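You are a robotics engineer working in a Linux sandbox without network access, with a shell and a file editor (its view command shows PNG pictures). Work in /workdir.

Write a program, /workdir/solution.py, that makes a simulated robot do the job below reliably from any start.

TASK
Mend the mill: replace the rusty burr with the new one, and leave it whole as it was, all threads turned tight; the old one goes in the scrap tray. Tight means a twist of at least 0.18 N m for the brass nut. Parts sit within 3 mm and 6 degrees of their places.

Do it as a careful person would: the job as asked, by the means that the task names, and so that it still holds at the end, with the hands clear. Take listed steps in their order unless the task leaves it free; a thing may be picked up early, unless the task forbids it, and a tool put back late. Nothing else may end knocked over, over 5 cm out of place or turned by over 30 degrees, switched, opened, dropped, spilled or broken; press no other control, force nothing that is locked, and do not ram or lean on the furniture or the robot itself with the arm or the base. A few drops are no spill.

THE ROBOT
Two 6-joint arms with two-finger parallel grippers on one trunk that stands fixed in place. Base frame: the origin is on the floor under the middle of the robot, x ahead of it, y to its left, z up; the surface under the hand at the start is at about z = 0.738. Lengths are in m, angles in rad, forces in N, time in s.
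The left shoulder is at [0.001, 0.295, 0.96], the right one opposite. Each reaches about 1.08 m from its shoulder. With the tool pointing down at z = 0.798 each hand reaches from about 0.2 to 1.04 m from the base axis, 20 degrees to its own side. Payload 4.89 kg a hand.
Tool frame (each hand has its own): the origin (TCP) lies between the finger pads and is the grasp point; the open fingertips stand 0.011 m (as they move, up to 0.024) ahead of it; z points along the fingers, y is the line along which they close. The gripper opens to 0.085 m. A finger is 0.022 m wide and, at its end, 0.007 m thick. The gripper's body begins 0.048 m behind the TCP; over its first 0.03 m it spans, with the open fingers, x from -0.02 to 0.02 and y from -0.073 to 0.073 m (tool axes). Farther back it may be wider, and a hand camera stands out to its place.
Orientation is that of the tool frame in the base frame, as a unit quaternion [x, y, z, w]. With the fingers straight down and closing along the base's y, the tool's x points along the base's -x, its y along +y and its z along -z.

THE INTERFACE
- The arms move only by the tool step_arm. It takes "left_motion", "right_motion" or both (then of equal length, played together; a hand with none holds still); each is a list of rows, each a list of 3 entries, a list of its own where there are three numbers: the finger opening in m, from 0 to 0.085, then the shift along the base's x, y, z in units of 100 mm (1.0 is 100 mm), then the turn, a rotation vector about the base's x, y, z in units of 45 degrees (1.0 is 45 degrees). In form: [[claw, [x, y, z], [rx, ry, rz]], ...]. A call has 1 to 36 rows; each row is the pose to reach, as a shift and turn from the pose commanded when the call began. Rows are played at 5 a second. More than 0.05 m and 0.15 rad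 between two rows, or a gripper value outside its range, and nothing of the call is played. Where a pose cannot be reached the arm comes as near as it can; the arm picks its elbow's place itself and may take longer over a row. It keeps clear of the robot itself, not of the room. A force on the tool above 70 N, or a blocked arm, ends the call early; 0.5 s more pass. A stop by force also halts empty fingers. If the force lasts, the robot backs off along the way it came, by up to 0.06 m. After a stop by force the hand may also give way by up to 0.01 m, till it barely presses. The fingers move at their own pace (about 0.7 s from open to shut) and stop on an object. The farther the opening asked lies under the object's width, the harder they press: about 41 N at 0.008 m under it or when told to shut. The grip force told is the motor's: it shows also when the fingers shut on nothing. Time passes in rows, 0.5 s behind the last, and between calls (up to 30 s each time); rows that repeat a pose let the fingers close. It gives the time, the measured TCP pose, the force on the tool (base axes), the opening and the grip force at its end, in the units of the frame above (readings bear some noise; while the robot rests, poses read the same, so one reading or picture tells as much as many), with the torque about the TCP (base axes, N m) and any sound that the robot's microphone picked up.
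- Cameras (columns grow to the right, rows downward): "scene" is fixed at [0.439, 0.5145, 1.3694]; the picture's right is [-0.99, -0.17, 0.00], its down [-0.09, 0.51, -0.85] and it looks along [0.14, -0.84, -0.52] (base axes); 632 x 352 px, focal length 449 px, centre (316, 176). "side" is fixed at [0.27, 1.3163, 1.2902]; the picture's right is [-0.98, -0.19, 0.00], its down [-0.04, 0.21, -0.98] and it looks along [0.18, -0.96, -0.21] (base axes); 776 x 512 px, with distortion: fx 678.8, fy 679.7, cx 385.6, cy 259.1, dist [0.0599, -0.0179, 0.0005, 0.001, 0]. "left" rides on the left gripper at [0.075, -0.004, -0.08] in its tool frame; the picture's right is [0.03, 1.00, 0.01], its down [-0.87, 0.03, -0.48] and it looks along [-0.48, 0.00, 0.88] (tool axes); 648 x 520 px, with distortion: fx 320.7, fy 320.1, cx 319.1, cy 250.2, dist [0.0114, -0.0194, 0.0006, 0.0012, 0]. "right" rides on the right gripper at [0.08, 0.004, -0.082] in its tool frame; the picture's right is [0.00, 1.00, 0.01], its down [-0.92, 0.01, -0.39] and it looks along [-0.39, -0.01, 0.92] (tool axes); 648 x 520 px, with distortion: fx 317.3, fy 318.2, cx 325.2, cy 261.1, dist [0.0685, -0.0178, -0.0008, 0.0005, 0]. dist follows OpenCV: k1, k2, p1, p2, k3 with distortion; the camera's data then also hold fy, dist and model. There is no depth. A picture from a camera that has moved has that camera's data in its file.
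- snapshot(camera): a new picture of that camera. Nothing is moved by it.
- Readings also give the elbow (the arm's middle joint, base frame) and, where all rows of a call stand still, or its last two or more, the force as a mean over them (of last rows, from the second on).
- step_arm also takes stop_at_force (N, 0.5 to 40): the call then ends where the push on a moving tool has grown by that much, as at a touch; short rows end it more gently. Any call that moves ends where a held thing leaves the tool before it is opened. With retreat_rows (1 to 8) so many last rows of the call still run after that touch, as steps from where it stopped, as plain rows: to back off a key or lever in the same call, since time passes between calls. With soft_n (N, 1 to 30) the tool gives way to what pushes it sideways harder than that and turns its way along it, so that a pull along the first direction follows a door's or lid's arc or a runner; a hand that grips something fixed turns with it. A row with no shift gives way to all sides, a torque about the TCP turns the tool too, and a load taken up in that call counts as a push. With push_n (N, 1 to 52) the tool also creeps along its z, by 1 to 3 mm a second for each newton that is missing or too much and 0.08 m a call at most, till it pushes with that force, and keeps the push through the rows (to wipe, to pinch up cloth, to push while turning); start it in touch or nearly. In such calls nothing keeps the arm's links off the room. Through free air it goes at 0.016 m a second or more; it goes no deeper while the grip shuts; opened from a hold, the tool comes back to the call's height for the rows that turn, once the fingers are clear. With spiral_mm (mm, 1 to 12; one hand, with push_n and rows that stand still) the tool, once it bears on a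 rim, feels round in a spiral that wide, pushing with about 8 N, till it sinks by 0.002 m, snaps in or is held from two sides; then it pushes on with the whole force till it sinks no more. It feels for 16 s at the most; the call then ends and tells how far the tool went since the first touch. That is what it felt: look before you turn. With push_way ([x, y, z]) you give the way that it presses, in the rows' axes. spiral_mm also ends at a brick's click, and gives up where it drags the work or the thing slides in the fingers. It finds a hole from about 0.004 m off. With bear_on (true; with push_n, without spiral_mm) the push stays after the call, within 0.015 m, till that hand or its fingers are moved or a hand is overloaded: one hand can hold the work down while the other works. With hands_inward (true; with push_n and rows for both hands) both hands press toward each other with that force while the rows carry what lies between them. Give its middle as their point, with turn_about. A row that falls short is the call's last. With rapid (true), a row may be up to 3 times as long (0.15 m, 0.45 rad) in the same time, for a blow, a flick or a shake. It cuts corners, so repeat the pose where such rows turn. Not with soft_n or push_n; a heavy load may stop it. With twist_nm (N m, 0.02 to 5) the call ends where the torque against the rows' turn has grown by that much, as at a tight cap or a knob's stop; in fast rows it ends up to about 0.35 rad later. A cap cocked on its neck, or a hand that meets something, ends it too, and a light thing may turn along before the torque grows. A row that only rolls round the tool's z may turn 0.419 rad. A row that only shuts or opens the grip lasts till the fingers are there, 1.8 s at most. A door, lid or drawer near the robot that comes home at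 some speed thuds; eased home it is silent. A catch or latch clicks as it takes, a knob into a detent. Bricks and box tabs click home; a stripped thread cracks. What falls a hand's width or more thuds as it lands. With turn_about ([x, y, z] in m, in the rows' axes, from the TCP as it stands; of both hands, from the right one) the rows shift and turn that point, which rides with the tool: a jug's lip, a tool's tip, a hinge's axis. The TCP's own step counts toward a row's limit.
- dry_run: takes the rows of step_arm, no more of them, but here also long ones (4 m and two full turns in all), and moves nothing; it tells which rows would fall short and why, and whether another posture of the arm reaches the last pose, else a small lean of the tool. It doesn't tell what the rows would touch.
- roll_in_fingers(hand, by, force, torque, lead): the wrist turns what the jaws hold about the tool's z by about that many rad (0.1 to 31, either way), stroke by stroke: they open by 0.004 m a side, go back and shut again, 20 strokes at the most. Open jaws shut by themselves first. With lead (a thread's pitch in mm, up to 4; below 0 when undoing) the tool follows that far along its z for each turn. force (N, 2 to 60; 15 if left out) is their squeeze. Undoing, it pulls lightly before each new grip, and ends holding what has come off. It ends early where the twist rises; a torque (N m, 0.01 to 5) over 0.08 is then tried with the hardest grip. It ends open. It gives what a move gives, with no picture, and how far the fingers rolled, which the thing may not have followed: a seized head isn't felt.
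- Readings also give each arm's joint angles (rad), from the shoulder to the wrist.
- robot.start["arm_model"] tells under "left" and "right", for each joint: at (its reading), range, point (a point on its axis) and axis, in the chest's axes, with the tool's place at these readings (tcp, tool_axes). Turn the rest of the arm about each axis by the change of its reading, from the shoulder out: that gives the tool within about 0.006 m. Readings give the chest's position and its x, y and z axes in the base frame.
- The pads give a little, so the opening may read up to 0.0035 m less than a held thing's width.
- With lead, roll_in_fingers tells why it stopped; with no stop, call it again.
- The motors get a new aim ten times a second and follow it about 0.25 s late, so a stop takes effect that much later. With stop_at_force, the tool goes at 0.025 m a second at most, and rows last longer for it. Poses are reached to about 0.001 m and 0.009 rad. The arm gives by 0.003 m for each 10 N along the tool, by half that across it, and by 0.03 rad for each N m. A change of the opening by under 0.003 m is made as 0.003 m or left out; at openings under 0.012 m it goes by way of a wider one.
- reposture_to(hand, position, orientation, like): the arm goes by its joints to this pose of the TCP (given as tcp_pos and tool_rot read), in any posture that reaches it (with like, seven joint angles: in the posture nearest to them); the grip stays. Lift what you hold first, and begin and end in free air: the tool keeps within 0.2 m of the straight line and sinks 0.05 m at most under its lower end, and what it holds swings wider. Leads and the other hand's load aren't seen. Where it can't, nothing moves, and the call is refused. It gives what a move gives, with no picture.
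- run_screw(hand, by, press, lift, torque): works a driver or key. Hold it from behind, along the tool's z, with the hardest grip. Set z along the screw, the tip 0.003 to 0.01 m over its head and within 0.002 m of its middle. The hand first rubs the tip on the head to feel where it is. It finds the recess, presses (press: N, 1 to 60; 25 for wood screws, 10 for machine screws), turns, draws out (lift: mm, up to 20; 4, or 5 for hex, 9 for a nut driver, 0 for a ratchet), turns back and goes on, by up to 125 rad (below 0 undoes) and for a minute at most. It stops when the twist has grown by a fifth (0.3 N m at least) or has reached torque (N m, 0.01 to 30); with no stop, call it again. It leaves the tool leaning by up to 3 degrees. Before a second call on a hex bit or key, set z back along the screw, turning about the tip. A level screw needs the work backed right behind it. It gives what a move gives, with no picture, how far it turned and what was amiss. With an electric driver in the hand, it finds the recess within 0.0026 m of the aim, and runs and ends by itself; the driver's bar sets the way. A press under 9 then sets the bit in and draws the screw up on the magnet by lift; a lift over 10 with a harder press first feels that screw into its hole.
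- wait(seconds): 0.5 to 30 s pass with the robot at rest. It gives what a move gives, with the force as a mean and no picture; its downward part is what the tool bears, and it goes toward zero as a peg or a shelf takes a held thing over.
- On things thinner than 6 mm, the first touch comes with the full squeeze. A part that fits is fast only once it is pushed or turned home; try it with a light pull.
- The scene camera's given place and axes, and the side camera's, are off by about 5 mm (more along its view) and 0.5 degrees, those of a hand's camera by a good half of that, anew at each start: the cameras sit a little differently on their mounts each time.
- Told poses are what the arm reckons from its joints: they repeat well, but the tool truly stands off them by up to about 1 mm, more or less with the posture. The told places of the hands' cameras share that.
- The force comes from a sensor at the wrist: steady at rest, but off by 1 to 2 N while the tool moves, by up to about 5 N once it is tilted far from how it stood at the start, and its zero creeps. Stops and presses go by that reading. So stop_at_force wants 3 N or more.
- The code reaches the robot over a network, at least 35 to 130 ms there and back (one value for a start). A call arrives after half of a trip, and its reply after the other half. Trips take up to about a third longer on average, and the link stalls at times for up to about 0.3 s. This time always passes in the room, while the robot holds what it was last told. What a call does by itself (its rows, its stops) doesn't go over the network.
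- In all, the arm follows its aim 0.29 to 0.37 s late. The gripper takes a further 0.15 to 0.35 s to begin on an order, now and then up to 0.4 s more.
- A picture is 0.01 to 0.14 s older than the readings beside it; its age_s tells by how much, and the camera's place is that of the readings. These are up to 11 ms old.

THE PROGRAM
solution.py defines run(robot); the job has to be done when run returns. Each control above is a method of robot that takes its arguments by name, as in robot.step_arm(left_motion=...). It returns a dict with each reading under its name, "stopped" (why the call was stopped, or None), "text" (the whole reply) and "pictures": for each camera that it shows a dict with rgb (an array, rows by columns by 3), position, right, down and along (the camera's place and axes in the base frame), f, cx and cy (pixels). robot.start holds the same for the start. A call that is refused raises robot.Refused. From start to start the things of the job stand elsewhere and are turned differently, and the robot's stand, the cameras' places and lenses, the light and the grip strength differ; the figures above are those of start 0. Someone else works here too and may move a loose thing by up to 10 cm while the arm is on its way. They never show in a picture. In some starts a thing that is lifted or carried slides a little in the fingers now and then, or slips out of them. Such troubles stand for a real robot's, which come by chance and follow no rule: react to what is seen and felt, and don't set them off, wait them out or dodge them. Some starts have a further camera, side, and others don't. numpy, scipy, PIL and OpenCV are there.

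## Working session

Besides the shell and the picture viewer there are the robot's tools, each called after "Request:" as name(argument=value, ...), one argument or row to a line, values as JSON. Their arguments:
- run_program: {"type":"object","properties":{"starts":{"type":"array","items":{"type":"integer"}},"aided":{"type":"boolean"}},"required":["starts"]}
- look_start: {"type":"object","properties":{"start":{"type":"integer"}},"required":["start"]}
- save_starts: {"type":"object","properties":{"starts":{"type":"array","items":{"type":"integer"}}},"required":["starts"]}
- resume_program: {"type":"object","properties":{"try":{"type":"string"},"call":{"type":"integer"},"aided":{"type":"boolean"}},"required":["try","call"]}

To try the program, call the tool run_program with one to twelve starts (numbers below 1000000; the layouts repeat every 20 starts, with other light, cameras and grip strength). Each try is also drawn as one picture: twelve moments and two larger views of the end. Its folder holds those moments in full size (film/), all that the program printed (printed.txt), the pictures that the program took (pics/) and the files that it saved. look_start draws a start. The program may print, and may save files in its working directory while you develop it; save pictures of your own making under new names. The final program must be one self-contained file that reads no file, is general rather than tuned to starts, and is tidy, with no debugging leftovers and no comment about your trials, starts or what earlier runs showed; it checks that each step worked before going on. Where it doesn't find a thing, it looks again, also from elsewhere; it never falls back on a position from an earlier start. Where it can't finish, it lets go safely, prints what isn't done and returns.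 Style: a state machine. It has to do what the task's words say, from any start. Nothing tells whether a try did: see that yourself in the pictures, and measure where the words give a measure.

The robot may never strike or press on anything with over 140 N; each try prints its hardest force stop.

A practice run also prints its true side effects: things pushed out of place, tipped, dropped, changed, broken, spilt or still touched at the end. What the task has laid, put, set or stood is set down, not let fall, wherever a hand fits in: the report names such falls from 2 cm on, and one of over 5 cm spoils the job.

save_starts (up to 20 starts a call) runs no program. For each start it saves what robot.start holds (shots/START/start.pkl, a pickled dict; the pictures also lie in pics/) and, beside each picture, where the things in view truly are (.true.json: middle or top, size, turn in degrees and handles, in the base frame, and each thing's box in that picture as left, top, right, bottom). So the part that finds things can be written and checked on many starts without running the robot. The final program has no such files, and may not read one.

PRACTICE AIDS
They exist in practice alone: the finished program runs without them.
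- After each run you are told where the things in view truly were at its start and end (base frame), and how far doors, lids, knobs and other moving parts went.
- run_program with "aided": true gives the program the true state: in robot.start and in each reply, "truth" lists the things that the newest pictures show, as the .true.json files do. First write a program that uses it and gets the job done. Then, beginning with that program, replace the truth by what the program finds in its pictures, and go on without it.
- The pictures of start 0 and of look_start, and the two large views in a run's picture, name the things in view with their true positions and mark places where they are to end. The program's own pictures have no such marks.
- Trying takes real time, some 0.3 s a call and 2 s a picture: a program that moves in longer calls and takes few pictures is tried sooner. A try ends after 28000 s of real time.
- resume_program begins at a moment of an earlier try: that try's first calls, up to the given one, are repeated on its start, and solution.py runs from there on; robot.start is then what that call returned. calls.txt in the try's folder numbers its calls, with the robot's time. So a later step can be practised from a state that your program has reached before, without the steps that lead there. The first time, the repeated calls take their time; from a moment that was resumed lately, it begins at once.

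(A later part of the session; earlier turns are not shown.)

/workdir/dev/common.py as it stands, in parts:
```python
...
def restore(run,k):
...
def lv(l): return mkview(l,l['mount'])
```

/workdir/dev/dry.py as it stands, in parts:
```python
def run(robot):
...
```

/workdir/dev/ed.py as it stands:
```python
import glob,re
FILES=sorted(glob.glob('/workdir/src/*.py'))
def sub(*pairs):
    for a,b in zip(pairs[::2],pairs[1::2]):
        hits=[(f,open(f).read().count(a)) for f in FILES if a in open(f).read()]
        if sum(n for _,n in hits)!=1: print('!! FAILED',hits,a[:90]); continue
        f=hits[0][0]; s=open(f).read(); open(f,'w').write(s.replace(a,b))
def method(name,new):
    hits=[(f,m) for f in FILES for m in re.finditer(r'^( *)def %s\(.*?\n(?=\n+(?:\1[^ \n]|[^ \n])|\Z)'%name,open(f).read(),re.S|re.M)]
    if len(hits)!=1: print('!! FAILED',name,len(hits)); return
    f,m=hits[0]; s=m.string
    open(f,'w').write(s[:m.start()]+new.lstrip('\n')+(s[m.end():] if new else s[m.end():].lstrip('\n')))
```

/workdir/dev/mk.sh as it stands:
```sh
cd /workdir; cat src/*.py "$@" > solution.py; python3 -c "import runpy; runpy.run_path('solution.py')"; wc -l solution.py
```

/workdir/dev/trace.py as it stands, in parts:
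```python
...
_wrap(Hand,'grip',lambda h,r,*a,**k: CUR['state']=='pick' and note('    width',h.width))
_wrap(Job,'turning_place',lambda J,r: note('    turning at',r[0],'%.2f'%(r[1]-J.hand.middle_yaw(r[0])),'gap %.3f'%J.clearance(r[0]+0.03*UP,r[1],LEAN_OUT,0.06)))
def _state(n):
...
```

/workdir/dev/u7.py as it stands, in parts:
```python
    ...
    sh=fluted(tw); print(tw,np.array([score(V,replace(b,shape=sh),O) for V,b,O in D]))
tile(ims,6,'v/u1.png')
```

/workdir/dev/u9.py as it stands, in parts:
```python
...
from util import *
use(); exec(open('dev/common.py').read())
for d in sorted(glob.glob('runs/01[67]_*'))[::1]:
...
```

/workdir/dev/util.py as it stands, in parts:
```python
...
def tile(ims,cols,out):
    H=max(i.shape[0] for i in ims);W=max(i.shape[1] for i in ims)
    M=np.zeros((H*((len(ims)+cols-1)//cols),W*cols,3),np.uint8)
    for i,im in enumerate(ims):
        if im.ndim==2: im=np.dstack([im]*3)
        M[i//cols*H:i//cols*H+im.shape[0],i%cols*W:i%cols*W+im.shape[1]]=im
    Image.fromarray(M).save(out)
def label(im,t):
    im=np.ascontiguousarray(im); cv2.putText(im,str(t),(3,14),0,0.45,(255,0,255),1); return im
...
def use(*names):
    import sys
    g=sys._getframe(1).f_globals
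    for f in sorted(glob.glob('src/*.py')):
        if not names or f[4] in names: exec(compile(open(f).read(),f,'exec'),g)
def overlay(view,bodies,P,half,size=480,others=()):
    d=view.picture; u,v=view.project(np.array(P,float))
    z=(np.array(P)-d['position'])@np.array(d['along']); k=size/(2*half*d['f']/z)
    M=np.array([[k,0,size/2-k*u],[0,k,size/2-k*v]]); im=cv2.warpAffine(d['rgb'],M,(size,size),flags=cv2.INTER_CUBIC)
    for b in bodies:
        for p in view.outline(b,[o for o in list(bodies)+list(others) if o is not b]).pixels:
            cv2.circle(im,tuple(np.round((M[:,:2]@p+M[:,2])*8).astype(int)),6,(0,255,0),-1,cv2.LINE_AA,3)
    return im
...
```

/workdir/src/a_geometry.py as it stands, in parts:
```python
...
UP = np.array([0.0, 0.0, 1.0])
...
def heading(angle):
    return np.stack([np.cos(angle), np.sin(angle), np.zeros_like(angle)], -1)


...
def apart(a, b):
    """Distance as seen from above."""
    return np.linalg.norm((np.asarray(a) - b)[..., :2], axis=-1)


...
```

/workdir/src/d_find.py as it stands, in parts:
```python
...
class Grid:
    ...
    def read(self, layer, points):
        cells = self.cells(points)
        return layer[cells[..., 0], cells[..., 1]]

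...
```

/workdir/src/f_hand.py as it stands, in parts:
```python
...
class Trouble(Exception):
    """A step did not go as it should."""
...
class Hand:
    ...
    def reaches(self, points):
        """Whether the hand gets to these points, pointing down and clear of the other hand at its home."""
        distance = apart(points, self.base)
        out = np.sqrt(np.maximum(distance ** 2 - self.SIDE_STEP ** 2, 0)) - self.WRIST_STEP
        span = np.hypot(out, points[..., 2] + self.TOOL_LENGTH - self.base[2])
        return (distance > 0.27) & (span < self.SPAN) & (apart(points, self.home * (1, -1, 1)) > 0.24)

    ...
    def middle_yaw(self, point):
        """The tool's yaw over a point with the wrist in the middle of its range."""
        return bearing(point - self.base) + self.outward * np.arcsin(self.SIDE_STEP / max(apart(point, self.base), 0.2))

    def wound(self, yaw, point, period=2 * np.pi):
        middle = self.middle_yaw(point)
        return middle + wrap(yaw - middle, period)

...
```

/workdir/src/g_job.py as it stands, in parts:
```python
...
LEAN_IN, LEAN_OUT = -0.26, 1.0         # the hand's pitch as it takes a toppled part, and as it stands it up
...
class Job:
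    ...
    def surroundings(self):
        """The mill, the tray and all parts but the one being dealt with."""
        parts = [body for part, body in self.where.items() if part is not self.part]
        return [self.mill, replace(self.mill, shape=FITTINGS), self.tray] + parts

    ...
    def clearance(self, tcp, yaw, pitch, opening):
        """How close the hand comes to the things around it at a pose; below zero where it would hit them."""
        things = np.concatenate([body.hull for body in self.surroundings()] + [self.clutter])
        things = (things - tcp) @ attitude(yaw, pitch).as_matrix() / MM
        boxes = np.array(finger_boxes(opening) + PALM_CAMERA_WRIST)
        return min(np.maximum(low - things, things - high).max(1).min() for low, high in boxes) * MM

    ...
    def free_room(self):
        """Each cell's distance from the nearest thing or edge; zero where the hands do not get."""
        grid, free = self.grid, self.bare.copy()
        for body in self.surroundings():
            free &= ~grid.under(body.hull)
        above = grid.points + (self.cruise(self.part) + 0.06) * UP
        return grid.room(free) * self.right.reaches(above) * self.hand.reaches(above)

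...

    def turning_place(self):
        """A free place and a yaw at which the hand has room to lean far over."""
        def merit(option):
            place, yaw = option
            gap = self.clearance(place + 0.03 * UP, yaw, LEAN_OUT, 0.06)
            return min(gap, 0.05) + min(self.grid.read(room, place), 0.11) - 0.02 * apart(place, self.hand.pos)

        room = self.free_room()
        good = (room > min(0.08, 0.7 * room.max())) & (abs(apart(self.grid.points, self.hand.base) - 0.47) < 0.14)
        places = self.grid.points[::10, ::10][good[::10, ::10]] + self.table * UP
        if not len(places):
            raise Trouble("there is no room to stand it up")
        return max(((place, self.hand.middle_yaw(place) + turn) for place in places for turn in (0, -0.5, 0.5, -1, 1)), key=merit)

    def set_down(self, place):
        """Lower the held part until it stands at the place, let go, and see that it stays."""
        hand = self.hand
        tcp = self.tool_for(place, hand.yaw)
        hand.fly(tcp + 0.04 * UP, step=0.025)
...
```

```bash
cd /workdir/dev && python3 - <<'E'
from ed import *
method('turning_place','''
    def turning_place(self):
        """A free place and a yaw at which the hand has room to lean far over."""
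        def merit(option):
            place, yaw = option
            gaps = [self.clearance(place + 0.03 * UP, yaw, LEAN_OUT, 0.06), 0.04,
                    apart(hand.forearm_end(place + 0.2 * heading(yaw)), self.mill.pos) - 0.15]
            return 2 * min(gaps) + min(grid.read(room, place), 0.1) - 0.03 * apart(place, self.mill.pos)

        hand, grid, room = self.hand, self.grid, self.free_room()
        good = (room > min(0.06, 0.5 * room.max())) & (apart(grid.points, hand.base) > 0.38)
        options = [(place, yaw) for place in grid.points[::10, ::10][good[::10, ::10]] + self.table * UP
                   for yaw in hand.middle_yaw(place) + np.array([0, -0.7, 0.7, -1.4, 1.4])
                   if hand.reaches(place + 0.27 * heading(yaw))]
        if not options:
            raise Trouble("there is no room to stand it up")
        return max(options, key=merit)
''')
sub('''    def wound(self,''','''    def forearm_end(self, wrist):
        yaw = self.middle_yaw(wrist)
        return wrist - self.WRIST_STEP * heading(yaw) + self.outward * self.SIDE_STEP * heading(yaw + np.pi / 2)

    def wound(self,''')
E
cd .. && sed -i 's/^    if ks:/    if 0:/' dev/u9.py && python3 dev/u9.py | cut -d' ' -f1,7- && sh dev/mk.sh dev/trace.py dev/chaos.py
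```

```text
016_start100 ] 1.8s room 34 [444. 200.] -1.4 gap 41 0.5s
016_start101 0.] 1.5s room 58 [-276. -143.] 1.4 gap 27 0.1s
016_start102 room 44 [-170.  138.] 1.4 gap 58 0.7s
016_start107 0.] 1.8s room 17 [302. 117.] -1.4 gap 50 0.9s
017_start103 1.5s room 50 [481. -32.] 0.0 gap 49 0.5s
017_start104 0.] 1.4s room 35 [ 445. -113.] 0.0 gap 42 0.4s
017_start105 0.] 1.6s room 26 [469. -88.] 0.0 gap 55 0.5s
017_start106 1.4s room 52 [492. 102.] -0.7 gap 64 0.5s
017_start108 room 46 [-419. -110.] -1.4 gap 72 0.4s
017_start109  0. ] 1.6s room 31 [ 385. -137.] -0.7 gap 42 0.6s
017_start110 1.5s room 35 [ 333. -135.] 1.4 gap 42 0.6s
017_start111 1.6s room 32 [320. 206.] -1.4 gap 40 0.6s
017_start112 0.] 1.5s room 39 [422. 194.] -1.4 gap 54 0.7s
017_start113 ] 1.7s room 23 [-203.   64.] 1.4 gap 64 0.6s
017_start114 0.] 1.7s room 35 [-217.  -86.] 0.7 gap 58 0.2s
017_start115 0.] 1.5s room 62 [-248. -155.] 1.4 gap 19 0.1s
1376 solution.py
```

Request:
run_program(
  starts=[16,17,18,19,8,9],
  aided=true,
)

```text
start 16: the program ran to its end; ended at 1085 s after 520 calls; force stops 0; side effects: mill crank was dropped, not set down; mill burr was dropped, not set down; picture: runs/019_start16/film.png
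truly, at the start (base frame, m): new burr middle [0.501, -0.05, 0.76], turned 7.0 degrees; hopper middle [0.569, -0.207, 0.848], turned -103.0 degrees; iron crank middle [0.559, -0.248, 0.898], turned -103.0 degrees; brass nut middle [0.569, -0.207, 0.902], turned -103.0 degrees; rusty burr middle [0.569, -0.207, 0.833], turned -103.0 degrees; scrap tray top [0.532, -0.507, 0.747], turned -100.0 degrees; scrap tray middle [0.532, -0.507, 0.758], turned -100.0 degrees
truly, at the end (base frame, m): new burr middle [0.569, -0.207, 0.833], turned -163.0 degrees; hopper middle [0.569, -0.207, 0.848], turned -104.0 degrees; iron crank middle [0.559, -0.247, 0.898], turned -104.0 degrees; brass nut middle [0.569, -0.207, 0.902], turned 63.0 degrees; rusty burr middle [0.535, -0.507, 0.765], turned -132.0 degrees; scrap tray top [0.532, -0.507, 0.747], turned -100.0 degrees; scrap tray middle [0.532, -0.507, 0.758], turned -100.0 degrees
park, crank: chaos
fit, new burr: chaos
fit, crank: chaos
fit, brass nut: chaos
pick, brass nut: it is not between the fingers
Not finished: the mill did not pass the last look.

start 17: the program ran to its end; ended at 900 s after 404 calls; force stops 0; side effects: mill nut was dropped, not set down; mill crank was dropped, not set down; mill burr was dropped, not set down; mill hopper was dropped, not set down; picture: runs/019_start17/film.png
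truly, at the start (base frame, m): new burr middle [0.577, 0.004, 0.748], turned -136.0 degrees; hopper middle [0.546, -0.114, 0.839], turned -101.0 degrees; iron crank middle [0.538, -0.157, 0.892], turned -101.0 degrees; brass nut middle [0.546, -0.114, 0.895], turned -101.0 degrees; rusty burr middle [0.546, -0.114, 0.824], turned -101.0 degrees; scrap tray top [0.562, -0.403, 0.734], turned -121.0 degrees; scrap tray middle [0.562, -0.403, 0.744], turned -121.0 degrees
truly, at the end (base frame, m): new burr middle [0.547, -0.114, 0.824], turned -161.0 degrees; hopper middle [0.403, -0.26, 0.767], turned 78.0 degrees; iron crank middle [0.426, 0.117, 0.742], turned 6.0 degrees; brass nut middle [0.536, -0.19, 0.743], turned -106.0 degrees; rusty burr middle [0.564, -0.403, 0.752], turned -134.0 degrees; scrap tray top [0.562, -0.403, 0.734], turned -121.0 degrees; scrap tray middle [0.562, -0.403, 0.744], turned -121.0 degrees
park, brass nut: chaos
park, crank: chaos
park, hopper: chaos
fit, new burr: chaos
pick, hopper: it is not between the fingers
pick, hopper: it is not between the fingers
find_part, hopper: it is not to be seen
find_part, hopper: it is not to be seen
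find_part, hopper: it is not to be seen
Not finished: the hopper is not on the mill; the crank is not on the mill; the brass nut is not on the mill; the nut has not been tightened.

start 18: the program ran to its end; ended at 681 s after 329 calls; force stops 0; side effects: none; picture: runs/019_start18/film.png
truly, at the start (base frame, m): new burr middle [0.626, 0.076, 0.752], turned -96.0 degrees; hopper middle [0.532, -0.09, 0.84], turned -89.0 degrees; iron crank middle [0.533, -0.133, 0.889], turned -89.0 degrees; brass nut middle [0.532, -0.09, 0.895], turned -22.0 degrees; rusty burr middle [0.532, -0.09, 0.825], turned -89.0 degrees; scrap tray top [0.576, -0.365, 0.738], turned -108.0 degrees; scrap tray middle [0.576, -0.365, 0.748], turned -108.0 degrees
truly, at the end (base frame, m): new burr middle [0.567, 0.036, 0.749], turned 32.0 degrees; hopper middle [0.505, 0.146, 0.767], turned -87.0 degrees; iron crank middle [0.397, 0.047, 0.752], turned -89.0 degrees; brass nut middle [0.401, -0.246, 0.742], turned 39.0 degrees; rusty burr middle [0.578, -0.367, 0.756], turned 68.0 degrees; scrap tray top [0.576, -0.366, 0.738], turned -109.0 degrees; scrap tray middle [0.576, -0.366, 0.748], turned -109.0 degrees
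park, brass nut: it slipped out of the fingers
scrap, rusty burr: chaos
fit, new burr: chaos
pick, new burr: it is no longer where it was
pick, new burr: it is no longer where it was
pick, new burr: it is no longer where it was
pick, new burr: it is no longer where it was
Not finished: the new burr is not on the mill; the hopper is not on the mill; the crank is not on the mill; the brass nut is not on the mill; the nut has not been tightened.

start 19: the program ran to its end; ended at 396 s after 196 calls; force stops 0; side effects: none; picture: runs/019_start19/film.png
truly, at the start (base frame, m): new burr middle [0.605, 0.199, 0.762], turned -152.0 degrees; hopper middle [0.657, 0.052, 0.851], turned -79.0 degrees; iron crank middle [0.665, 0.009, 0.903], turned -79.0 degrees; brass nut middle [0.657, 0.052, 0.907], turned -79.0 degrees; rusty burr middle [0.657, 0.052, 0.836], turned -79.0 degrees; scrap tray top [0.747, -0.233, 0.747], turned -87.0 degrees
truly, at the end (base frame, m): new burr middle [0.563, 0.227, 0.758], turned -159.0 degrees; hopper middle [0.489, 0.152, 0.777], turned -79.0 degrees; iron crank middle [0.477, -0.122, 0.755], turned 55.0 degrees; brass nut middle [0.652, -0.352, 0.752], turned 60.0 degrees; rusty burr middle [0.75, -0.234, 0.766], turned -101.0 degrees; scrap tray top [0.747, -0.233, 0.747], turned -87.0 degrees; leaflet middle [0.934, 0.112, 0.871], turned -69.0 degrees
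park, crank: chaos
fit, new burr: chaos
pick, new burr: the arm fell short
find_part, new burr: the arm fell short
find_part, new burr: the arm fell short
find_part, new burr: the arm fell short
find_part, new burr: the arm fell short
The hand could not be taken away: the arm fell short
Not finished: the new burr is not on the mill; the hopper is not on the mill; the crank is not on the mill; the brass nut is not on the mill; the nut has not been tightened.

start 8: the program ran to its end; ended at 730 s after 326 calls; force stops 0; side effects: none; picture: runs/019_start8/film.png
truly, at the start (base frame, m): new burr middle [0.703, -0.023, 0.764], turned 33.0 degrees; hopper middle [0.607, -0.224, 0.854], turned -105.0 degrees; iron crank middle [0.596, -0.266, 0.906], turned -105.0 degrees; brass nut middle [0.607, -0.224, 0.91], turned -15.0 degrees; rusty burr middle [0.607, -0.224, 0.839], turned -105.0 degrees; scrap tray top [0.573, -0.543, 0.749], turned -117.0 degrees; scrap tray middle [0.573, -0.543, 0.759], turned -117.0 degrees; leaflet middle [0.842, -0.422, 0.872], turned -106.0 degrees
truly, at the end (base frame, m): new burr middle [0.607, -0.224, 0.839], turned 16.0 degrees; hopper middle [0.607, -0.224, 0.854], turned -105.0 degrees; iron crank middle [0.596, -0.266, 0.906], turned -105.0 degrees; brass nut middle [0.607, -0.224, 0.91], turned -100.0 degrees; rusty burr middle [0.574, -0.545, 0.768], turned -134.0 degrees; scrap tray top [0.573, -0.543, 0.749], turned -117.0 degrees; scrap tray middle [0.573, -0.543, 0.759], turned -117.0 degrees
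fit, new burr: chaos
pick, crank: it is no longer where it was
The mill is mended and the rusty burr is in the scrap tray.

start 9: the program ran to its end; ended at 738 s after 341 calls; force stops 0; side effects: mill old burr was dropped, not set down; mill burr was dropped, not set down; mill nut was dropped, not set down; picture: runs/019_start9/film.png
truly, at the start (base frame, m): new burr middle [0.605, 0.076, 0.766], turned 91.0 degrees; hopper middle [0.656, -0.055, 0.86], turned -92.0 degrees; iron crank middle [0.655, -0.101, 0.913], turned -92.0 degrees; brass nut middle [0.656, -0.055, 0.918], turned 54.0 degrees; rusty burr middle [0.656, -0.055, 0.844], turned -92.0 degrees; scrap tray top [0.691, -0.385, 0.751], turned -92.0 degrees; scrap tray middle [0.691, -0.385, 0.762], turned -92.0 degrees
truly, at the end (base frame, m): new burr middle [0.523, 0.144, 0.763], turned 112.0 degrees; hopper middle [0.532, 0.194, 0.782], turned -89.0 degrees; iron crank middle [0.531, -0.273, 0.767], turned -92.0 degrees; brass nut middle [0.54, -0.104, 0.756], turned -127.0 degrees; rusty burr middle [0.693, -0.385, 0.77], turned -84.0 degrees; scrap tray top [0.691, -0.384, 0.751], turned -92.0 degrees
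park, brass nut: chaos
scrap, rusty burr: chaos
fit, new burr: chaos
find_part, new burr: it is out of reach
pick, new burr: the hand met something
pick, new burr: it is no longer where it was
pick, new burr: it is no longer where it was
pick, new burr: the hand met something
Not finished: the new burr is not on the mill; the hopper is not on the mill; the crank is not on the mill; the brass nut is not on the mill; the nut has not been tightened.
```

```bash
cd /workdir && cat > dev/nt.py <<'E'
import sys,re
# show notes around recoveries
L=open('runs/%s/notes.txt'%sys.argv[1]).read().split('\n'); a,b=int(sys.argv[2]),int(sys.argv[3]); t=0; out=''
for l in L:
    if l and l[0]!=' ': t=int(l.split()[0]); l='\n'+re.sub(r' cpu.*','',l)+':'
    l=re.sub(r' +',' ',l).replace('[ ','[').replace('look ','L').replace('recognise','rec')
    l=re.sub(r' feel False.*','',l); l=re.sub(r'0\.(\d\d\d)\d',r'.\1',l)
    if a<=t<=b: out+=l
print(out)
E
for s in 16 17 18 19 8 9; do echo == $s; grep -h -E "CHAOS|examine|TRUTH|ROUGH|turning" runs/019_start$s/notes.txt | tr -s ' ' | cut -c1-130 | head -16; done
```

```text
== 16
 CHAOS at [-160. -3. 169.] 0.7712504285036986
 examine [ 0.5036 -0.0851 0.7417] yaw 48.1 tilt 0.0 [0.59, 0.15, 0.14, 0.63]
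 TRUTH [0.533, -0.053, 0.761] tilt 0 foot 1 local [-144. -71. -54.] err [-1. -0. -1.]
 CHAOS at [-122. -91. 188.] 0.8805472009376065
 examine None [0.07, 0.07, 0.06, 0.06]
 TRUTH [0.544, 0.011, 0.757] tilt 108 foot -15 local [-209. -75. -58.] err None
 examine [ 0.5408 -0.0063 0.7609] yaw -96.4 tilt 106.0 [0.02, 0.31, 0.09, 0.34]
 TRUTH [0.544, 0.011, 0.757] tilt 108 foot -15 local [-209. -75. -58.] err [-1. -0. -1.]
 turning at [ 0.7279 -0.5266 0.7417] -1.40 gap 0.062
 examine [ 0.7344 -0.5227 0.7417] yaw -21.0 tilt 0.0 [0.49, 0.05, 0.02, 0.51]
 TRUTH [0.735, -0.523, 0.76] tilt 0 foot 1 local [273. 240. -55.] err [-1. 0. -1.]
 CHAOS at [-166. -3. 168.] 0.898884464207852
 examine [0.6098 0.0696 0.7417] yaw -85.2 tilt 0.0 [0.59, 0.1, 0.13, 0.63]
 TRUTH [0.614, 0.027, 0.761] tilt 0 foot 1 local [-242. -10. -54.] err [-1. 0. -1.]
 CHAOS at [105. -92. 166.] 0.7226259211011316
 examine [ 0.4058 -0.395 0.7417] yaw -0.0 tilt 0.0 [0.33, 0.3, 0.24, 0.32]
== 17
 CHAOS at [113. -88. 164.] 0.5442478357051426
 examine [ 0.452 -0.1963 0.7303] yaw 31.9 tilt 0.0 [0.63, 0.27, 0.37, 0.64]
 TRUTH [0.452, -0.196, 0.739] tilt 0 foot -0 local [ 97. -75. -65.] err [-0. -0. -0.]
 CHAOS at [-161. -118. 167.] 0.6284911859318045
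 examine [0.3843 0.0936 0.7404] yaw 5.7 tilt 80.0 [0.13, 0.18, 0.56, 0.57]
 TRUTH [0.426, 0.117, 0.742] tilt 80 foot -5 local [-199. -160. -63.] err [ 0. -1. -0.]
 CHAOS at [170. -83. 208.] 0.35682055575810767
 examine [ 0.4234 -0.2836 0.754 ] yaw 131.4 tilt 67.0 [0.08, 0.3, 0.21, 0.15, 0.12, 0.33]
 TRUTH [0.403, -0.26, 0.767] tilt 68 foot -34 local [ 168. -110. -38.] err [-0. -0. 0.]
 CHAOS at [-28. 2. 186.] 0.0
 examine [0.5761 0.0283 0.7502] yaw 109.9 tilt 106.0 [0.03, 0.31, 0.11, 0.33]
 TRUTH [0.582, 0.012, 0.745] tilt 108 foot -12 local [-128. 10. -60.] err [ 0. -0. 0.]
 grip [0.5781 0.0128 0.756 ] yaw -105 pitch 0.00 w 43.8 room 22.1 ROUGH
 turning at [ 0.5063 -0.5943 0.7303] 0.00 gap 0.053
 examine [ 0.4912 -0.5909 0.7502] yaw 177.2 tilt 106.0 [0.03, 0.4, 0.12, 0.43]
 TRUTH [0.509, -0.592, 0.745] tilt 108 foot -14 local [467. 56. -60.] err [-0. 0. 0.]
== 18
 CHAOS at [231. 34. 188.] 0.5832619595790004
 examine [ 0.6723 -0.221 0.7533] yaw -90.4 tilt 106.0 [0.19, 0.49, 0.13, 0.54]
 TRUTH [0.671, -0.204, 0.749] tilt 108 foot -14 local [117. 138. -59.] err [ 1. 0. -1.]
 turning at [ 0.7334 -0.4896 0.734 ] -1.40 gap 0.053
 examine [ 0.7331 -0.4876 0.734 ] yaw 2.7 tilt 0.0 [0.62, 0.1, 0.24, 0.64]
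 TRUTH [0.732, -0.487, 0.752] tilt 0 foot 0 local [404. 196. -56.] err [ 1. -1. -0.]
 CHAOS at [-58. 34. 187.] 0.0
 examine [0.5692 0.0532 0.7533] yaw 86.6 tilt 106.0 [0.16, 0.31, 0.14, 0.37]
 TRUTH [0.567, 0.036, 0.749] tilt 108 foot -14 local [-126. 35. -59.] err [ 1. 0. -1.]
 grip [0.5687 0.0361 0.7636] yaw -90 pitch 0.00 w 35.6 room 21.9 ROUGH
 examine [0.5691 0.0532 0.7533] yaw 86.2 tilt 106.0 [0.06, 0.31, 0.13, 0.35]
 TRUTH [0.567, 0.036, 0.749] tilt 108 foot -14 local [-126. 35. -59.] err [ 1. 0. -1.]
 grip [0.5686 0.0361 0.7636] yaw -90 pitch 0.00 w 35.6 room 22.0 ROUGH
 examine [0.5689 0.0529 0.7533] yaw 86.6 tilt 106.0 [0.09, 0.33, 0.13, 0.36]
 TRUTH [0.567, 0.036, 0.749] tilt 108 foot -14 local [-126. 35. -59.] err [ 1. -0. -1.]
 grip [0.5685 0.0358 0.7636] yaw -90 pitch 0.00 w 35.6 room 21.6 ROUGH
== 19
 CHAOS at [-50. -56. 167.] 0.0
 examine [ 0.4672 -0.169 0.7534] yaw 55.3 tilt 80.0 [0.13, 0.16, 0.56, 0.56]
 TRUTH [0.477, -0.122, 0.755] tilt 80 foot -4 local [ 136. -207. -62.] err [-0. -1. -0.]
 CHAOS at [ -4. -2. 187.] 0.0
 examine [0.5499 0.2158 0.763 ] yaw -139.2 tilt 106.0 [0.03, 0.33, 0.14, 0.35]
 TRUTH [0.563, 0.227, 0.758] tilt 108 foot -11 local [-188. -59. -59.] err [0. 0. 0.]
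== 8
 CHAOS at [-176. 33. 187.] 0.6005721678966636
 examine [ 0.6776 -0.1112 0.7452] yaw 19.4 tilt 0.0 [0.51, 0.18, 0.14, 0.54]
 TRUTH [0.678, -0.111, 0.764] tilt 0 foot -0 local [-126. 40. -55.] err [-0. -0. -1.]
 examine [ 0.4961 -0.1113 0.7452] yaw -104.5 tilt 0.0 [0.6, 0.16, 0.13, 0.6]
 TRUTH [0.486, -0.153, 0.764] tilt 0 foot -0 local [ -38. -133. -55.] err [-1. -1. -0.]
== 9
 CHAOS at [ 153. -131. 163.] 0.8181868986370218
 examine [ 0.5396 -0.1039 0.765 ] yaw -179.9 tilt 180.0 [0.41, 0.25, 0.55, 0.55]
 TRUTH [0.54, -0.104, 0.756] tilt 180 foot -0 local [ 50. -109. -66.] err [-0. 0. 0.]
 CHAOS at [164. 23. 186.] 0.6182235738164505
 examine [ 0.644 -0.1377 0.7676] yaw 96.4 tilt 106.0 [0.19, 0.39, 0.15, 0.42]
 TRUTH [0.646, -0.155, 0.762] tilt 108 foot -14 local [ 95. -6. -60.] err [ 0. -1. 0.]
 turning at [ 0.496 -0.4156 0.7471] 0.00 gap 0.019
 examine [ 0.4888 -0.4133 0.7471] yaw -32.2 tilt 0.0 [0.59, 0.16, 0.1, 0.59]
 TRUTH [0.489, -0.413, 0.766] tilt 0 foot -0 local [ 346. -146. -56.] err [-0. -0. 0.]
 CHAOS at [-59. -26. 185.] 0.0
 examine None [0.03, 0.06, 0.07]
 TRUTH [0.522, 0.15, 0.763] tilt 108 foot -16 local [-191. -135. -59.] err None
 examine None [0.07, 0.07]
 TRUTH [0.522, 0.15, 0.763] tilt 108 foot -16 local [-191. -135. -59.] err None
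 examine [0.5049 0.1469 0.7676] yaw -172.0 tilt 106.0 [0.18, 0.4, 0.14, 0.38]
 TRUTH [0.522, 0.15, 0.763] tilt 108 foot -16 local [-191. -135. -59.] err [ 1. -1. -1.]
```

```bash
cd /workdir && python3 dev/nt.py 019_start16 660 1100 | cut -c1-420; python3 dev/nt.py 019_start17 400 720 | cut -c1-420;  python3 dev/nt.py 019_start19 340 400 | cut -c1-300; tail -8 runs/019_start19/calls.txt | cut -c1-260
```

```text
677 PICK crank: grip [.609 .069 .771] yaw 5 pitch 0.00 w 20.4 room 95.7  L58 rec [0.61 .069 .741] yaw -85.2 tilt 0.0 [0.61] L59 rec [0.61 .069 .741] yaw -85.2 tilt 0.0 [0.61] L60 rec [.610 .069 .741] yaw -85.3 tilt 0.0 [0.55] width .020
706 FIT crank: L61 hold True [0.2 0.2 29.5] -> [-0.1 -0.1 29.5] [0.568 -.206 .914] yaw -103.8 tilt 0.0 [0.6]
720 CHECK_FIT crank: L62 on_shaft [.567 -.206 .880] yaw -103.4 tilt 3.2 [0.53]
722 PICK brass nut: grip [.403 -.322 .769] yaw -7 pitch 0.00 w 24.2 room 35.1  L63 rec [.403 -.322 .741] yaw 116.1 tilt 0.0 [0.75] L64 rec [.404 -.322 .741] yaw 139.9 tilt 0.0 [0.76] L65 rec [.404 -.322 .741] yaw 145.2 tilt 0.0 [0.73] width .023
744 FIT brass nut: HEARD thud 752.7 CHAOS at [105. -92. 166.] .722259211011316
753 RECOVER brass nut:
755 FIND_PART brass nut: L66 L67 L68 L69 examine [.405 -0.395 .741] yaw -0.0 tilt 0.0 [0.33, 0.3, 0.24, 0.32] TRUTH [0.406, -0.396, 0.755] tilt 90 foot -1 local [226. -115. -60.] err [-0. 1. -5.]
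776 PICK brass nut: grip [.405 -0.395 .769] yaw -14 pitch 0.00 w 24.2 room 42.5  L70 rec [.404 -.397 .741] yaw -82.1 tilt 0.0 [0.34] L71 rec [0.406 -.395 .741] yaw -50.0 tilt 0.0 [0.32] L72 rec None [0.2]
796 RECOVER brass nut:
800 FIND_PART brass nut: L73 L74 L75 L76 examine [.402 -.403 .753] yaw 71.6 tilt 90.0 [0.3, 0.34, 0.24, 0.41] TRUTH [0.406, -0.396, 0.755] tilt 90 foot -1 local [226. -115. -60.] err [-1. 0. -2.]
819 PICK brass nut: grip [.408 -.385 .769] yaw -108 pitch -0.26 w 24.2 room 23.9  L77 rec [.402 -.404 .753] yaw 56.3 tilt 90.0 [0.61] L78 rec [.401 -.404 .753] yaw 71.6 tilt 90.0 [0.63] L79 rec [.401 -.405 .753] yaw 71.6 tilt 90.0 [0.6] width .023
845 TURN_UP brass nut: turning at [.687 -.046 .741] 1.40 gap 0.050 feel True [-0.1 -0.3 12.9] [0.9, 1.3, 0.8]
875 FIND_PART brass nut: L80 L81 L82 L83 examine [.689 -.056 .741] yaw 20.1 tilt 0.0 [0.67, 0.21, 0.34, 0.69] TRUTH [0.69, -0.056, 0.751] tilt 0 foot 1 local [-178. 85. -65.] err [-1. -0. -1.]
895 PICK brass nut: grip [.689 -.056 .769] yaw 1 pitch 0.00 w 24.2 room 44.9  L84 rec [.690 -.056 .741] yaw -64.1 tilt 0.0 [0.71] L85 rec [.690 -.056 .741] yaw -65.8 tilt 0.0 [0.74] L86 rec [.689 -.056 .741] yaw -66.3 tilt 0.0 [0.63] width .023
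918 FIT brass nut: L87 hold True [0. -0.2 27.3] -> [2. -0.1 25.2] [.569 -.208 .917] yaw 112.0 tilt 0.0 [0.59] feel True [-0.1 0. 11.7] [1.1, 1.6, 0.6]
933 CHECK_FIT brass nut: L88 on_shaft [.567 -.206 0.901 ] yaw -79.6 tilt 0.0 [0.69]
935 SCREW brass nut: twist 0.33
1076 GIVE_UP brass nut:

420 PICK new burr: grip [.581 .014 .762] yaw 110 pitch -0.26 w 37.7 room -8.7  grip [.578 .012 0.756 ] yaw -105 pitch 0.00 w 43.8 room 22.1 ROUGH L34 rec [.575 .028 .750] yaw 111.1 tilt 106.0 [0.44] L35 rec [.575 .028 .750] yaw 110.8 tilt 106.0 [0.41] L36 rec [.575 0.028 .750] yaw 109.6 tilt 106.0 [0.35] width .043
448 TURN_UP new burr: turning at [.506 -.594 .730] 0.00 gap 0.053 feel True [0.7 -0.1 15.8] [-0.2, 0.1, 1.5]
472 FIND_PART new burr: L37 L38 L39 L40 examine [.491 -.590 .750] yaw 177.2 tilt 106.0 [0.03, 0.4, 0.12, 0.43] TRUTH [0.509, -0.592, 0.745] tilt 108 foot -14 local [467. 56. -60.] err [-0. 0. 0.]
492 PICK new burr: grip [.506 -.591 .762] yaw -183 pitch -0.26 w 37.7 room 40.5  L41 rec [.491 -.590 .750] yaw 176.4 tilt 106.0 [0.35] L42 rec [.491 -.590 .750] yaw 176.5 tilt 106.0 [0.38] L43 rec [.491 -.590 .750] yaw 176.7 tilt 106.0 [0.39] width .037
520 TURN_UP new burr: turning at [.506 -.594 .730] 0.00 gap 0.053 feel True [-0.4 0.5 19.7] [-1.3, 1.5, -1.8]
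548 FIND_PART new burr: L44 L45 L46 L47 examine [.496 -.585 .730] yaw -20.5 tilt 0.0 [0.5, 0.09, 0.08, 0.5] TRUTH [0.496, -0.585, 0.748] tilt 0 foot -0 local [462. 42. -57.] err [0. -0. 1.]
569 PICK new burr: grip [.496 -.585 .780] yaw -36 pitch 0.00 w 19.1 room 59.2  L48 rec [.496 -.585 .730] yaw -79.6 tilt 0.0 [0.54] L49 rec [.496 -.585 .730] yaw -82.2 tilt 0.0 [0.54] L50 rec [.496 -.585 .730] yaw -81.4 tilt 0.0 [0.53] width .018
591 FIT new burr: L51 hold True [-0.6 -0.3 49.9] -> [-0.3 0.1 49.9] [.546 -.113 .909] yaw -40.5 tilt 0.0 [0.54]
615 CHECK_FIT new burr: L52 on_shaft [.546 -.114 0.806 ] yaw -98.0 tilt 0.0 [0.45]
618 PICK hopper: grip [.375 -0.229 .797] yaw -49 pitch -0.26 w 21.1 room 30.1  L53 rec [.424 -.283 0.754 ] yaw 132.3 tilt 67.0 [0.37] L54 rec [.424 -.283 0.754 ] yaw 132.4 tilt 67.0 [0.32] L55 rec None [0.29]
634 RECOVER hopper:
638 FIND_PART hopper: L56 L57 L58 L59 examine [.423 -.283 0.754 ] yaw 131.5 tilt 67.0 [0.09, 0.31, 0.2, 0.13, 0.12, 0.33] TRUTH [0.403, -0.26, 0.767] tilt 68 foot -34 local [168. -110. -38.] err [-0. -0. 0.]
657 PICK hopper: grip [.375 -.229 .797] yaw -48 pitch -0.26 w 21.1 room 30.1  L60 rec [.424 -.283 0.754 ] yaw 132.4 tilt 67.0 [0.37] L61 rec [.424 -.283 0.754 ] yaw 132.6 tilt 67.0 [0.32] L62 rec None [0.3]
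686 RECOVER hopper:
690 FIND_PART hopper: L63 L64 L65 L66 examine None [0.06, 0.3, 0.2, 0.16, 0.1, 0.32] TRUTH [0.403, -0.26, 0.767] tilt 68 foot -34 local [168. -110. -38.] err None L67 L68 L69 L70 L71 L72 L73 L74 examine None [0.17, 0.16] TRUTH [0.403, -0.26, 0.767] tilt 68 foot -34 local [168. -110. -38.] err None L75 L76 L77 examine None [0.11, 0.11] TRUTH [0.403, -0.26, 0.767] tilt 68 foot -34 local [168. -110. -38.] err None L78

340 RECOVER new burr:
342 FIND_PART new burr: L24 on_shaft None [0.1] L25 L26 L27 L28 examine [.549 .215 0.763 ] yaw -139.2 tilt 106.0 [0.03, 0.33, 0.14, 0.35] TRUTH [0.563, 0.227, 0.758] tilt 108 foot -11 local [-188. -59. -59.] err [0. 0. 0.]
363 PICK new burr: grip [.561 .225 .775] yaw 221 pitch -0.26 w 37.3 room 40.4  L29 rec [.549 .215 0.763 ] yaw -139.2 tilt 106.0 [0.33]
378 RECOVER new burr:
381 FIND_PART new burr:
382 RECOVER new burr:
384 FIND_PART new burr:
385 RECOVER new burr:
388 FIND_PART new burr:
389 RECOVER new burr:
391 FIND_PART new burr:
392 GIVE_UP new burr:
189 387.9 s step_arm
190 388.8 s step_arm
191 390.3 s step_arm
192 391.4 s step_arm
193 392.4 s step_arm
194 393.7 s step_arm
195 394.6 s step_arm
196 395.6 s step_arm
```

```bash
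cd /workdir && python3 dev/nt.py 019_start18 490 560 | cut -c1-420; python3 dev/nt.py 019_start9 440 660 | cut -c1-420; cat > dev/ex.py <<'E'
import sys; sys.path.insert(0,'dev')
from util import *
use(); exec(open('dev/common.py').read())
# args: run:k[:half] ... crop around the current part with its believed pose
ims=[]
for a in sys.argv[1:]:
    run,k,*h=a.split(':'); J,L=restore(run.replace('_','_start'),int(k)); v=lv(L[int(k)]); b=J.where.get(J.part)
    t=(L[int(k)].get('truth') or {}).get({'crank':'iron crank'}.get(J.part.name,J.part.name))
    if h==['0'] or (b is None and not t): ims.append(label(cv2.resize(v.picture['rgb'],(300,241),interpolation=cv2.INTER_AREA),a)); continue
    ims.append(label(overlay(v,[b] if b else [],b.middle if b else t['centre'],float(h[0]) if h else 0.05,300,J.surroundings()),a))
tile(ims,min(5,len(ims)),'v/u1.png')
E
```

```text
490 PICK new burr: grip [.568 .038 0.766 ] yaw 87 pitch -0.26 w 36.6 room -8.1  grip [.568 .036 .763] yaw -90 pitch 0.00 w 35.6 room 21.9 ROUGH L40 rec [.569 .052 .753] yaw 86.7 tilt 106.0 [0.33] L41 rec None [0.28]
512 RECOVER new burr:
516 FIND_PART new burr: L42 L43 L44 L45 examine [.569 .053 .753] yaw 86.2 tilt 106.0 [0.06, 0.31, 0.13, 0.35] TRUTH [0.567, 0.036, 0.749] tilt 108 foot -14 local [-126. 35. -59.] err [1. 0. -1.]
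536 PICK new burr: grip [.568 .038 0.766 ] yaw 86 pitch -0.26 w 36.6 room -8.1  grip [.568 .036 .763] yaw -90 pitch 0.00 w 35.6 room 22.0 ROUGH L46 rec [0.569 .052 .753] yaw 87.0 tilt 106.0 [0.36] L47 rec None [0.27]
556 RECOVER new burr:
560 FIND_PART new burr: L48 L49 L50 L51 examine [.568 .052 .753] yaw 86.6 tilt 106.0 [0.09, 0.33, 0.13, 0.36] TRUTH [0.567, 0.036, 0.749] tilt 108 foot -14 local [-126. 35. -59.] err [1. -0. -1.]

455 FIT new burr: HEARD thud 461.0 CHAOS at [-59. -26. 185.] 0.0
461 RECOVER new burr:
463 FIND_PART new burr: L37 on_shaft None [0.11] L38 L39 L40 L41 examine None [0.03, 0.06, 0.07] TRUTH [0.522, 0.15, 0.763] tilt 108 foot -16 local [-191. -135. -59.] err None
484 RECOVER new burr:
488 FIND_PART new burr: L42 L43 L44 L45 examine None [0.07, 0.07] TRUTH [0.522, 0.15, 0.763] tilt 108 foot -16 local [-191. -135. -59.] err None L46 L47 L48 examine [.504 .146 .767] yaw -172.0 tilt 106.0 [0.18, 0.4, 0.14, 0.38] TRUTH [0.522, 0.15, 0.763] tilt 108 foot -16 local [-191. -135. -59.] err [1. -1. -1.]
531 PICK new burr: grip [0.52 .149 .780] yaw 188 pitch -0.26 w 38.9 room -16.6  grip [.519 .152 .772] yaw 45 pitch 0.00 w 45.6 room -8.0 ROUGH L49 rec [.504 .146 .767] yaw -171.5 tilt 106.0 [0.41] feel True [0.1 0.4 24.5] [0.9, -0.2, 1.1]
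549 RECOVER new burr:
552 FIND_PART new burr: L50 L51 L52 L53 examine None [0.03, 0.23, 0.21] TRUTH [0.523, 0.144, 0.763] tilt 108 foot -12 local [-185. -133. -59.] err None L54 L55 L56 examine [.506 .137 .767] yaw -162.1 tilt 106.0 [0.0, 0.32, 0.17, 0.37] TRUTH [0.523, 0.144, 0.763] tilt 108 foot -12 local [-185. -133. -59.] err [1. -1. -1.]
593 PICK new burr: grip [.520 .142 .780] yaw 198 pitch -0.26 w 38.9 room -15.4  grip [.518 .148 .773] yaw 45 pitch 0.00 w 37.4 room -7.8 ROUGH L57 rec None [0.3]
607 RECOVER new burr:
611 FIND_PART new burr: L58 L59 L60 L61 examine None [0.03, 0.19, 0.01, 0.22] TRUTH [0.523, 0.144, 0.763] tilt 108 foot -12 local [-185. -133. -59.] err None L62 L63 L64 examine [.529 .190 .747] yaw -41.1 tilt 0.0 [0.36, 0.33, 0.18, 0.15] TRUTH [0.523, 0.144, 0.763] tilt 108 foot -12 local [-185. -133. -59.] err [7. 47. 3.]
652 PICK new burr: grip [.529 .190 .797] yaw 64 pitch 0.00 w 19.7 room 0.8  grip [.529 .190 .772] yaw 90 pitch 0.00 w 39.3 room -8.2 ROUGH L65 rec None [0.01]
```

```bash
cd /workdir && python3 dev/ex.py 019_16:72:0.025 019_16:79:0.025 019_16:87:0.03 019_17:53:0.07 019_17:55:0.07 019_18:41:0.03 019_9:49:0.09 019_9:63:0.09 019_19:29:0 019_17:36:0.04; grep -n -B1 -A8 "^935" runs/019_start16/notes.txt | cut -c1-150; grep -A6 "^363" runs/019_start19/notes.txt; sed -n 172,184p runs/019_start19/calls.txt | tr '\n' ';'
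```

```text
294-    on_shaft [ 0.5679 -0.2066  0.901 ] yaw -79.6 tilt 0.0 [0.69]
295:935 SCREW brass nut cpu 42
296-    feel False [-0.1 -0.4 -0.3] [0.9, 0.0, 0.2]
297-    twist 0.33
298-1076 GIVE_UP brass nut cpu 42
363 PICK new burr cpu 20
    grip [0.5612 0.2256 0.7757] yaw 221 pitch -0.26 w 37.3 room 40.4 
    feel False [-3.2  1.4  0.6] [0.7, -0.6, -0.7]
    look 29
    recognise [0.5498 0.2159 0.763 ] yaw -139.2 tilt 106.0 [0.33]
378 RECOVER new burr cpu 20
381 FIND_PART new burr cpu 20
172 358.1 s step_arm;173 358.2 s snapshot;174 362.8 s step_arm;175 362.9 s snapshot;176 365.8 s step_arm;177 368.4 s step_arm;178 374.9 s step_arm;179 374.9 s snapshot;180 376.6 s step_arm;181 377.6 s step_arm;182 378.9 s step_arm;183 381.1 s step_arm;184 382.0 s step_arm;Traceback (most recent call last):
  File "/workdir/dev/ex.py", line 3, in <module>
    use(); exec(open('dev/common.py').read())
    ~~~^^
  File "/workdir/dev/util.py", line 45, in use
    if not names or f[4] in names: exec(compile(open(f).read(),f,'exec'),g)
                                   ~~~~^^^^^^^^^^^^^^^^^^^^^^^^^^^^^^^^^^^^
  File "src/a_geometry.py", line 8, in <module>
    from scipy import ndimage
  File "<frozen importlib._bootstrap>", line 1420, in _handle_fromlist
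    return _importlib.import_module(f'scipy.{name}')
           ~~~~~~~~~~~~~~~~~~~~~~~~^^^^^^^^^^^^^^^^^
    return _bootstrap._gcd_import(name[level:], package, level)
           ~~~~~~~~~~~~~~~~~~~~~~^^^^^^^^^^^^^^^^^^^^^^^^^^^^^^
    from ._support_alternative_backends import *
    from scipy._lib._array_api import (
        is_cupy, is_jax, scipy_namespace_for, SCIPY_ARRAY_API
    )
    from scipy._lib.array_api_compat import (
    ...<11 lines>...
    )
    from numpy import *  # noqa: F403  # pyright: ignore[reportWildcardImportFromLibrary]
    ^^^^^^^^^^^^^^^^^^^
  File "<frozen importlib._bootstrap>", line 1418, in _handle_fromlist
  File "<frozen importlib._bootstrap>", line 1420, in _handle_fromlist
    import numpy.f2py as f2py
    from . import diagnose, f2py2e
    from . import (
    ...<8 lines>...
    )
    from .crackfortran import markoutercomma
    from pathlib import Path
    from ._local import *
    import ntpath
  File "<frozen importlib._bootstrap>", line 1360, in _find_and_load
  File "<frozen importlib._bootstrap>", line 1331, in _find_and_load_unlocked
  File "<frozen importlib._bootstrap>", line 935, in _load_unlocked
  File "<frozen importlib._bootstrap>", line 1176, in exec_module
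  File "<frozen ntpath>", line 172, in <module>
  File "/workdir/dev/nt.py", line 3, in <module>
    L=open('runs/%s/notes.txt'%sys.argv[1]).read().split('\n'); a,b=int(sys.argv[2]),int(sys.argv[3]); t=0; out=''
      ~~~~^^^^^^^^^^^^^^^^^^^^^^^^^^^^^^^^^
FileNotFoundError: [Errno 2] No such file or directory: 'runs/019_16:72:0.025/notes.txt'
```

View /workdir/v/u1.png

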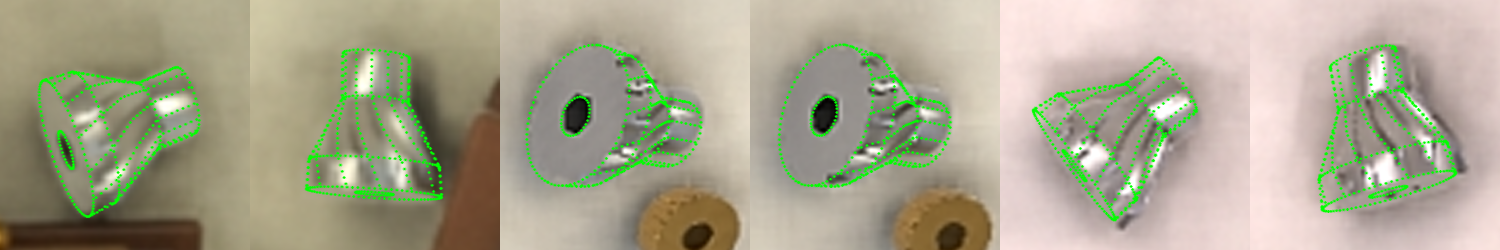

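```bash
cd /workdir && mv dev/nt.py dev/notes.py && rm -rf dev/__pycache__ && python3 dev/ex.py 019_16:72:0.025 019_16:79:0.025 019_16:87:0 019_17:53:0.07 019_17:55:0.07 019_18:41:0.03 019_9:49:0.09 019_9:63:0.09 019_19:29:0 019_17:36:0.04 2>&1 | tail -3
```

```text
(no output)
```

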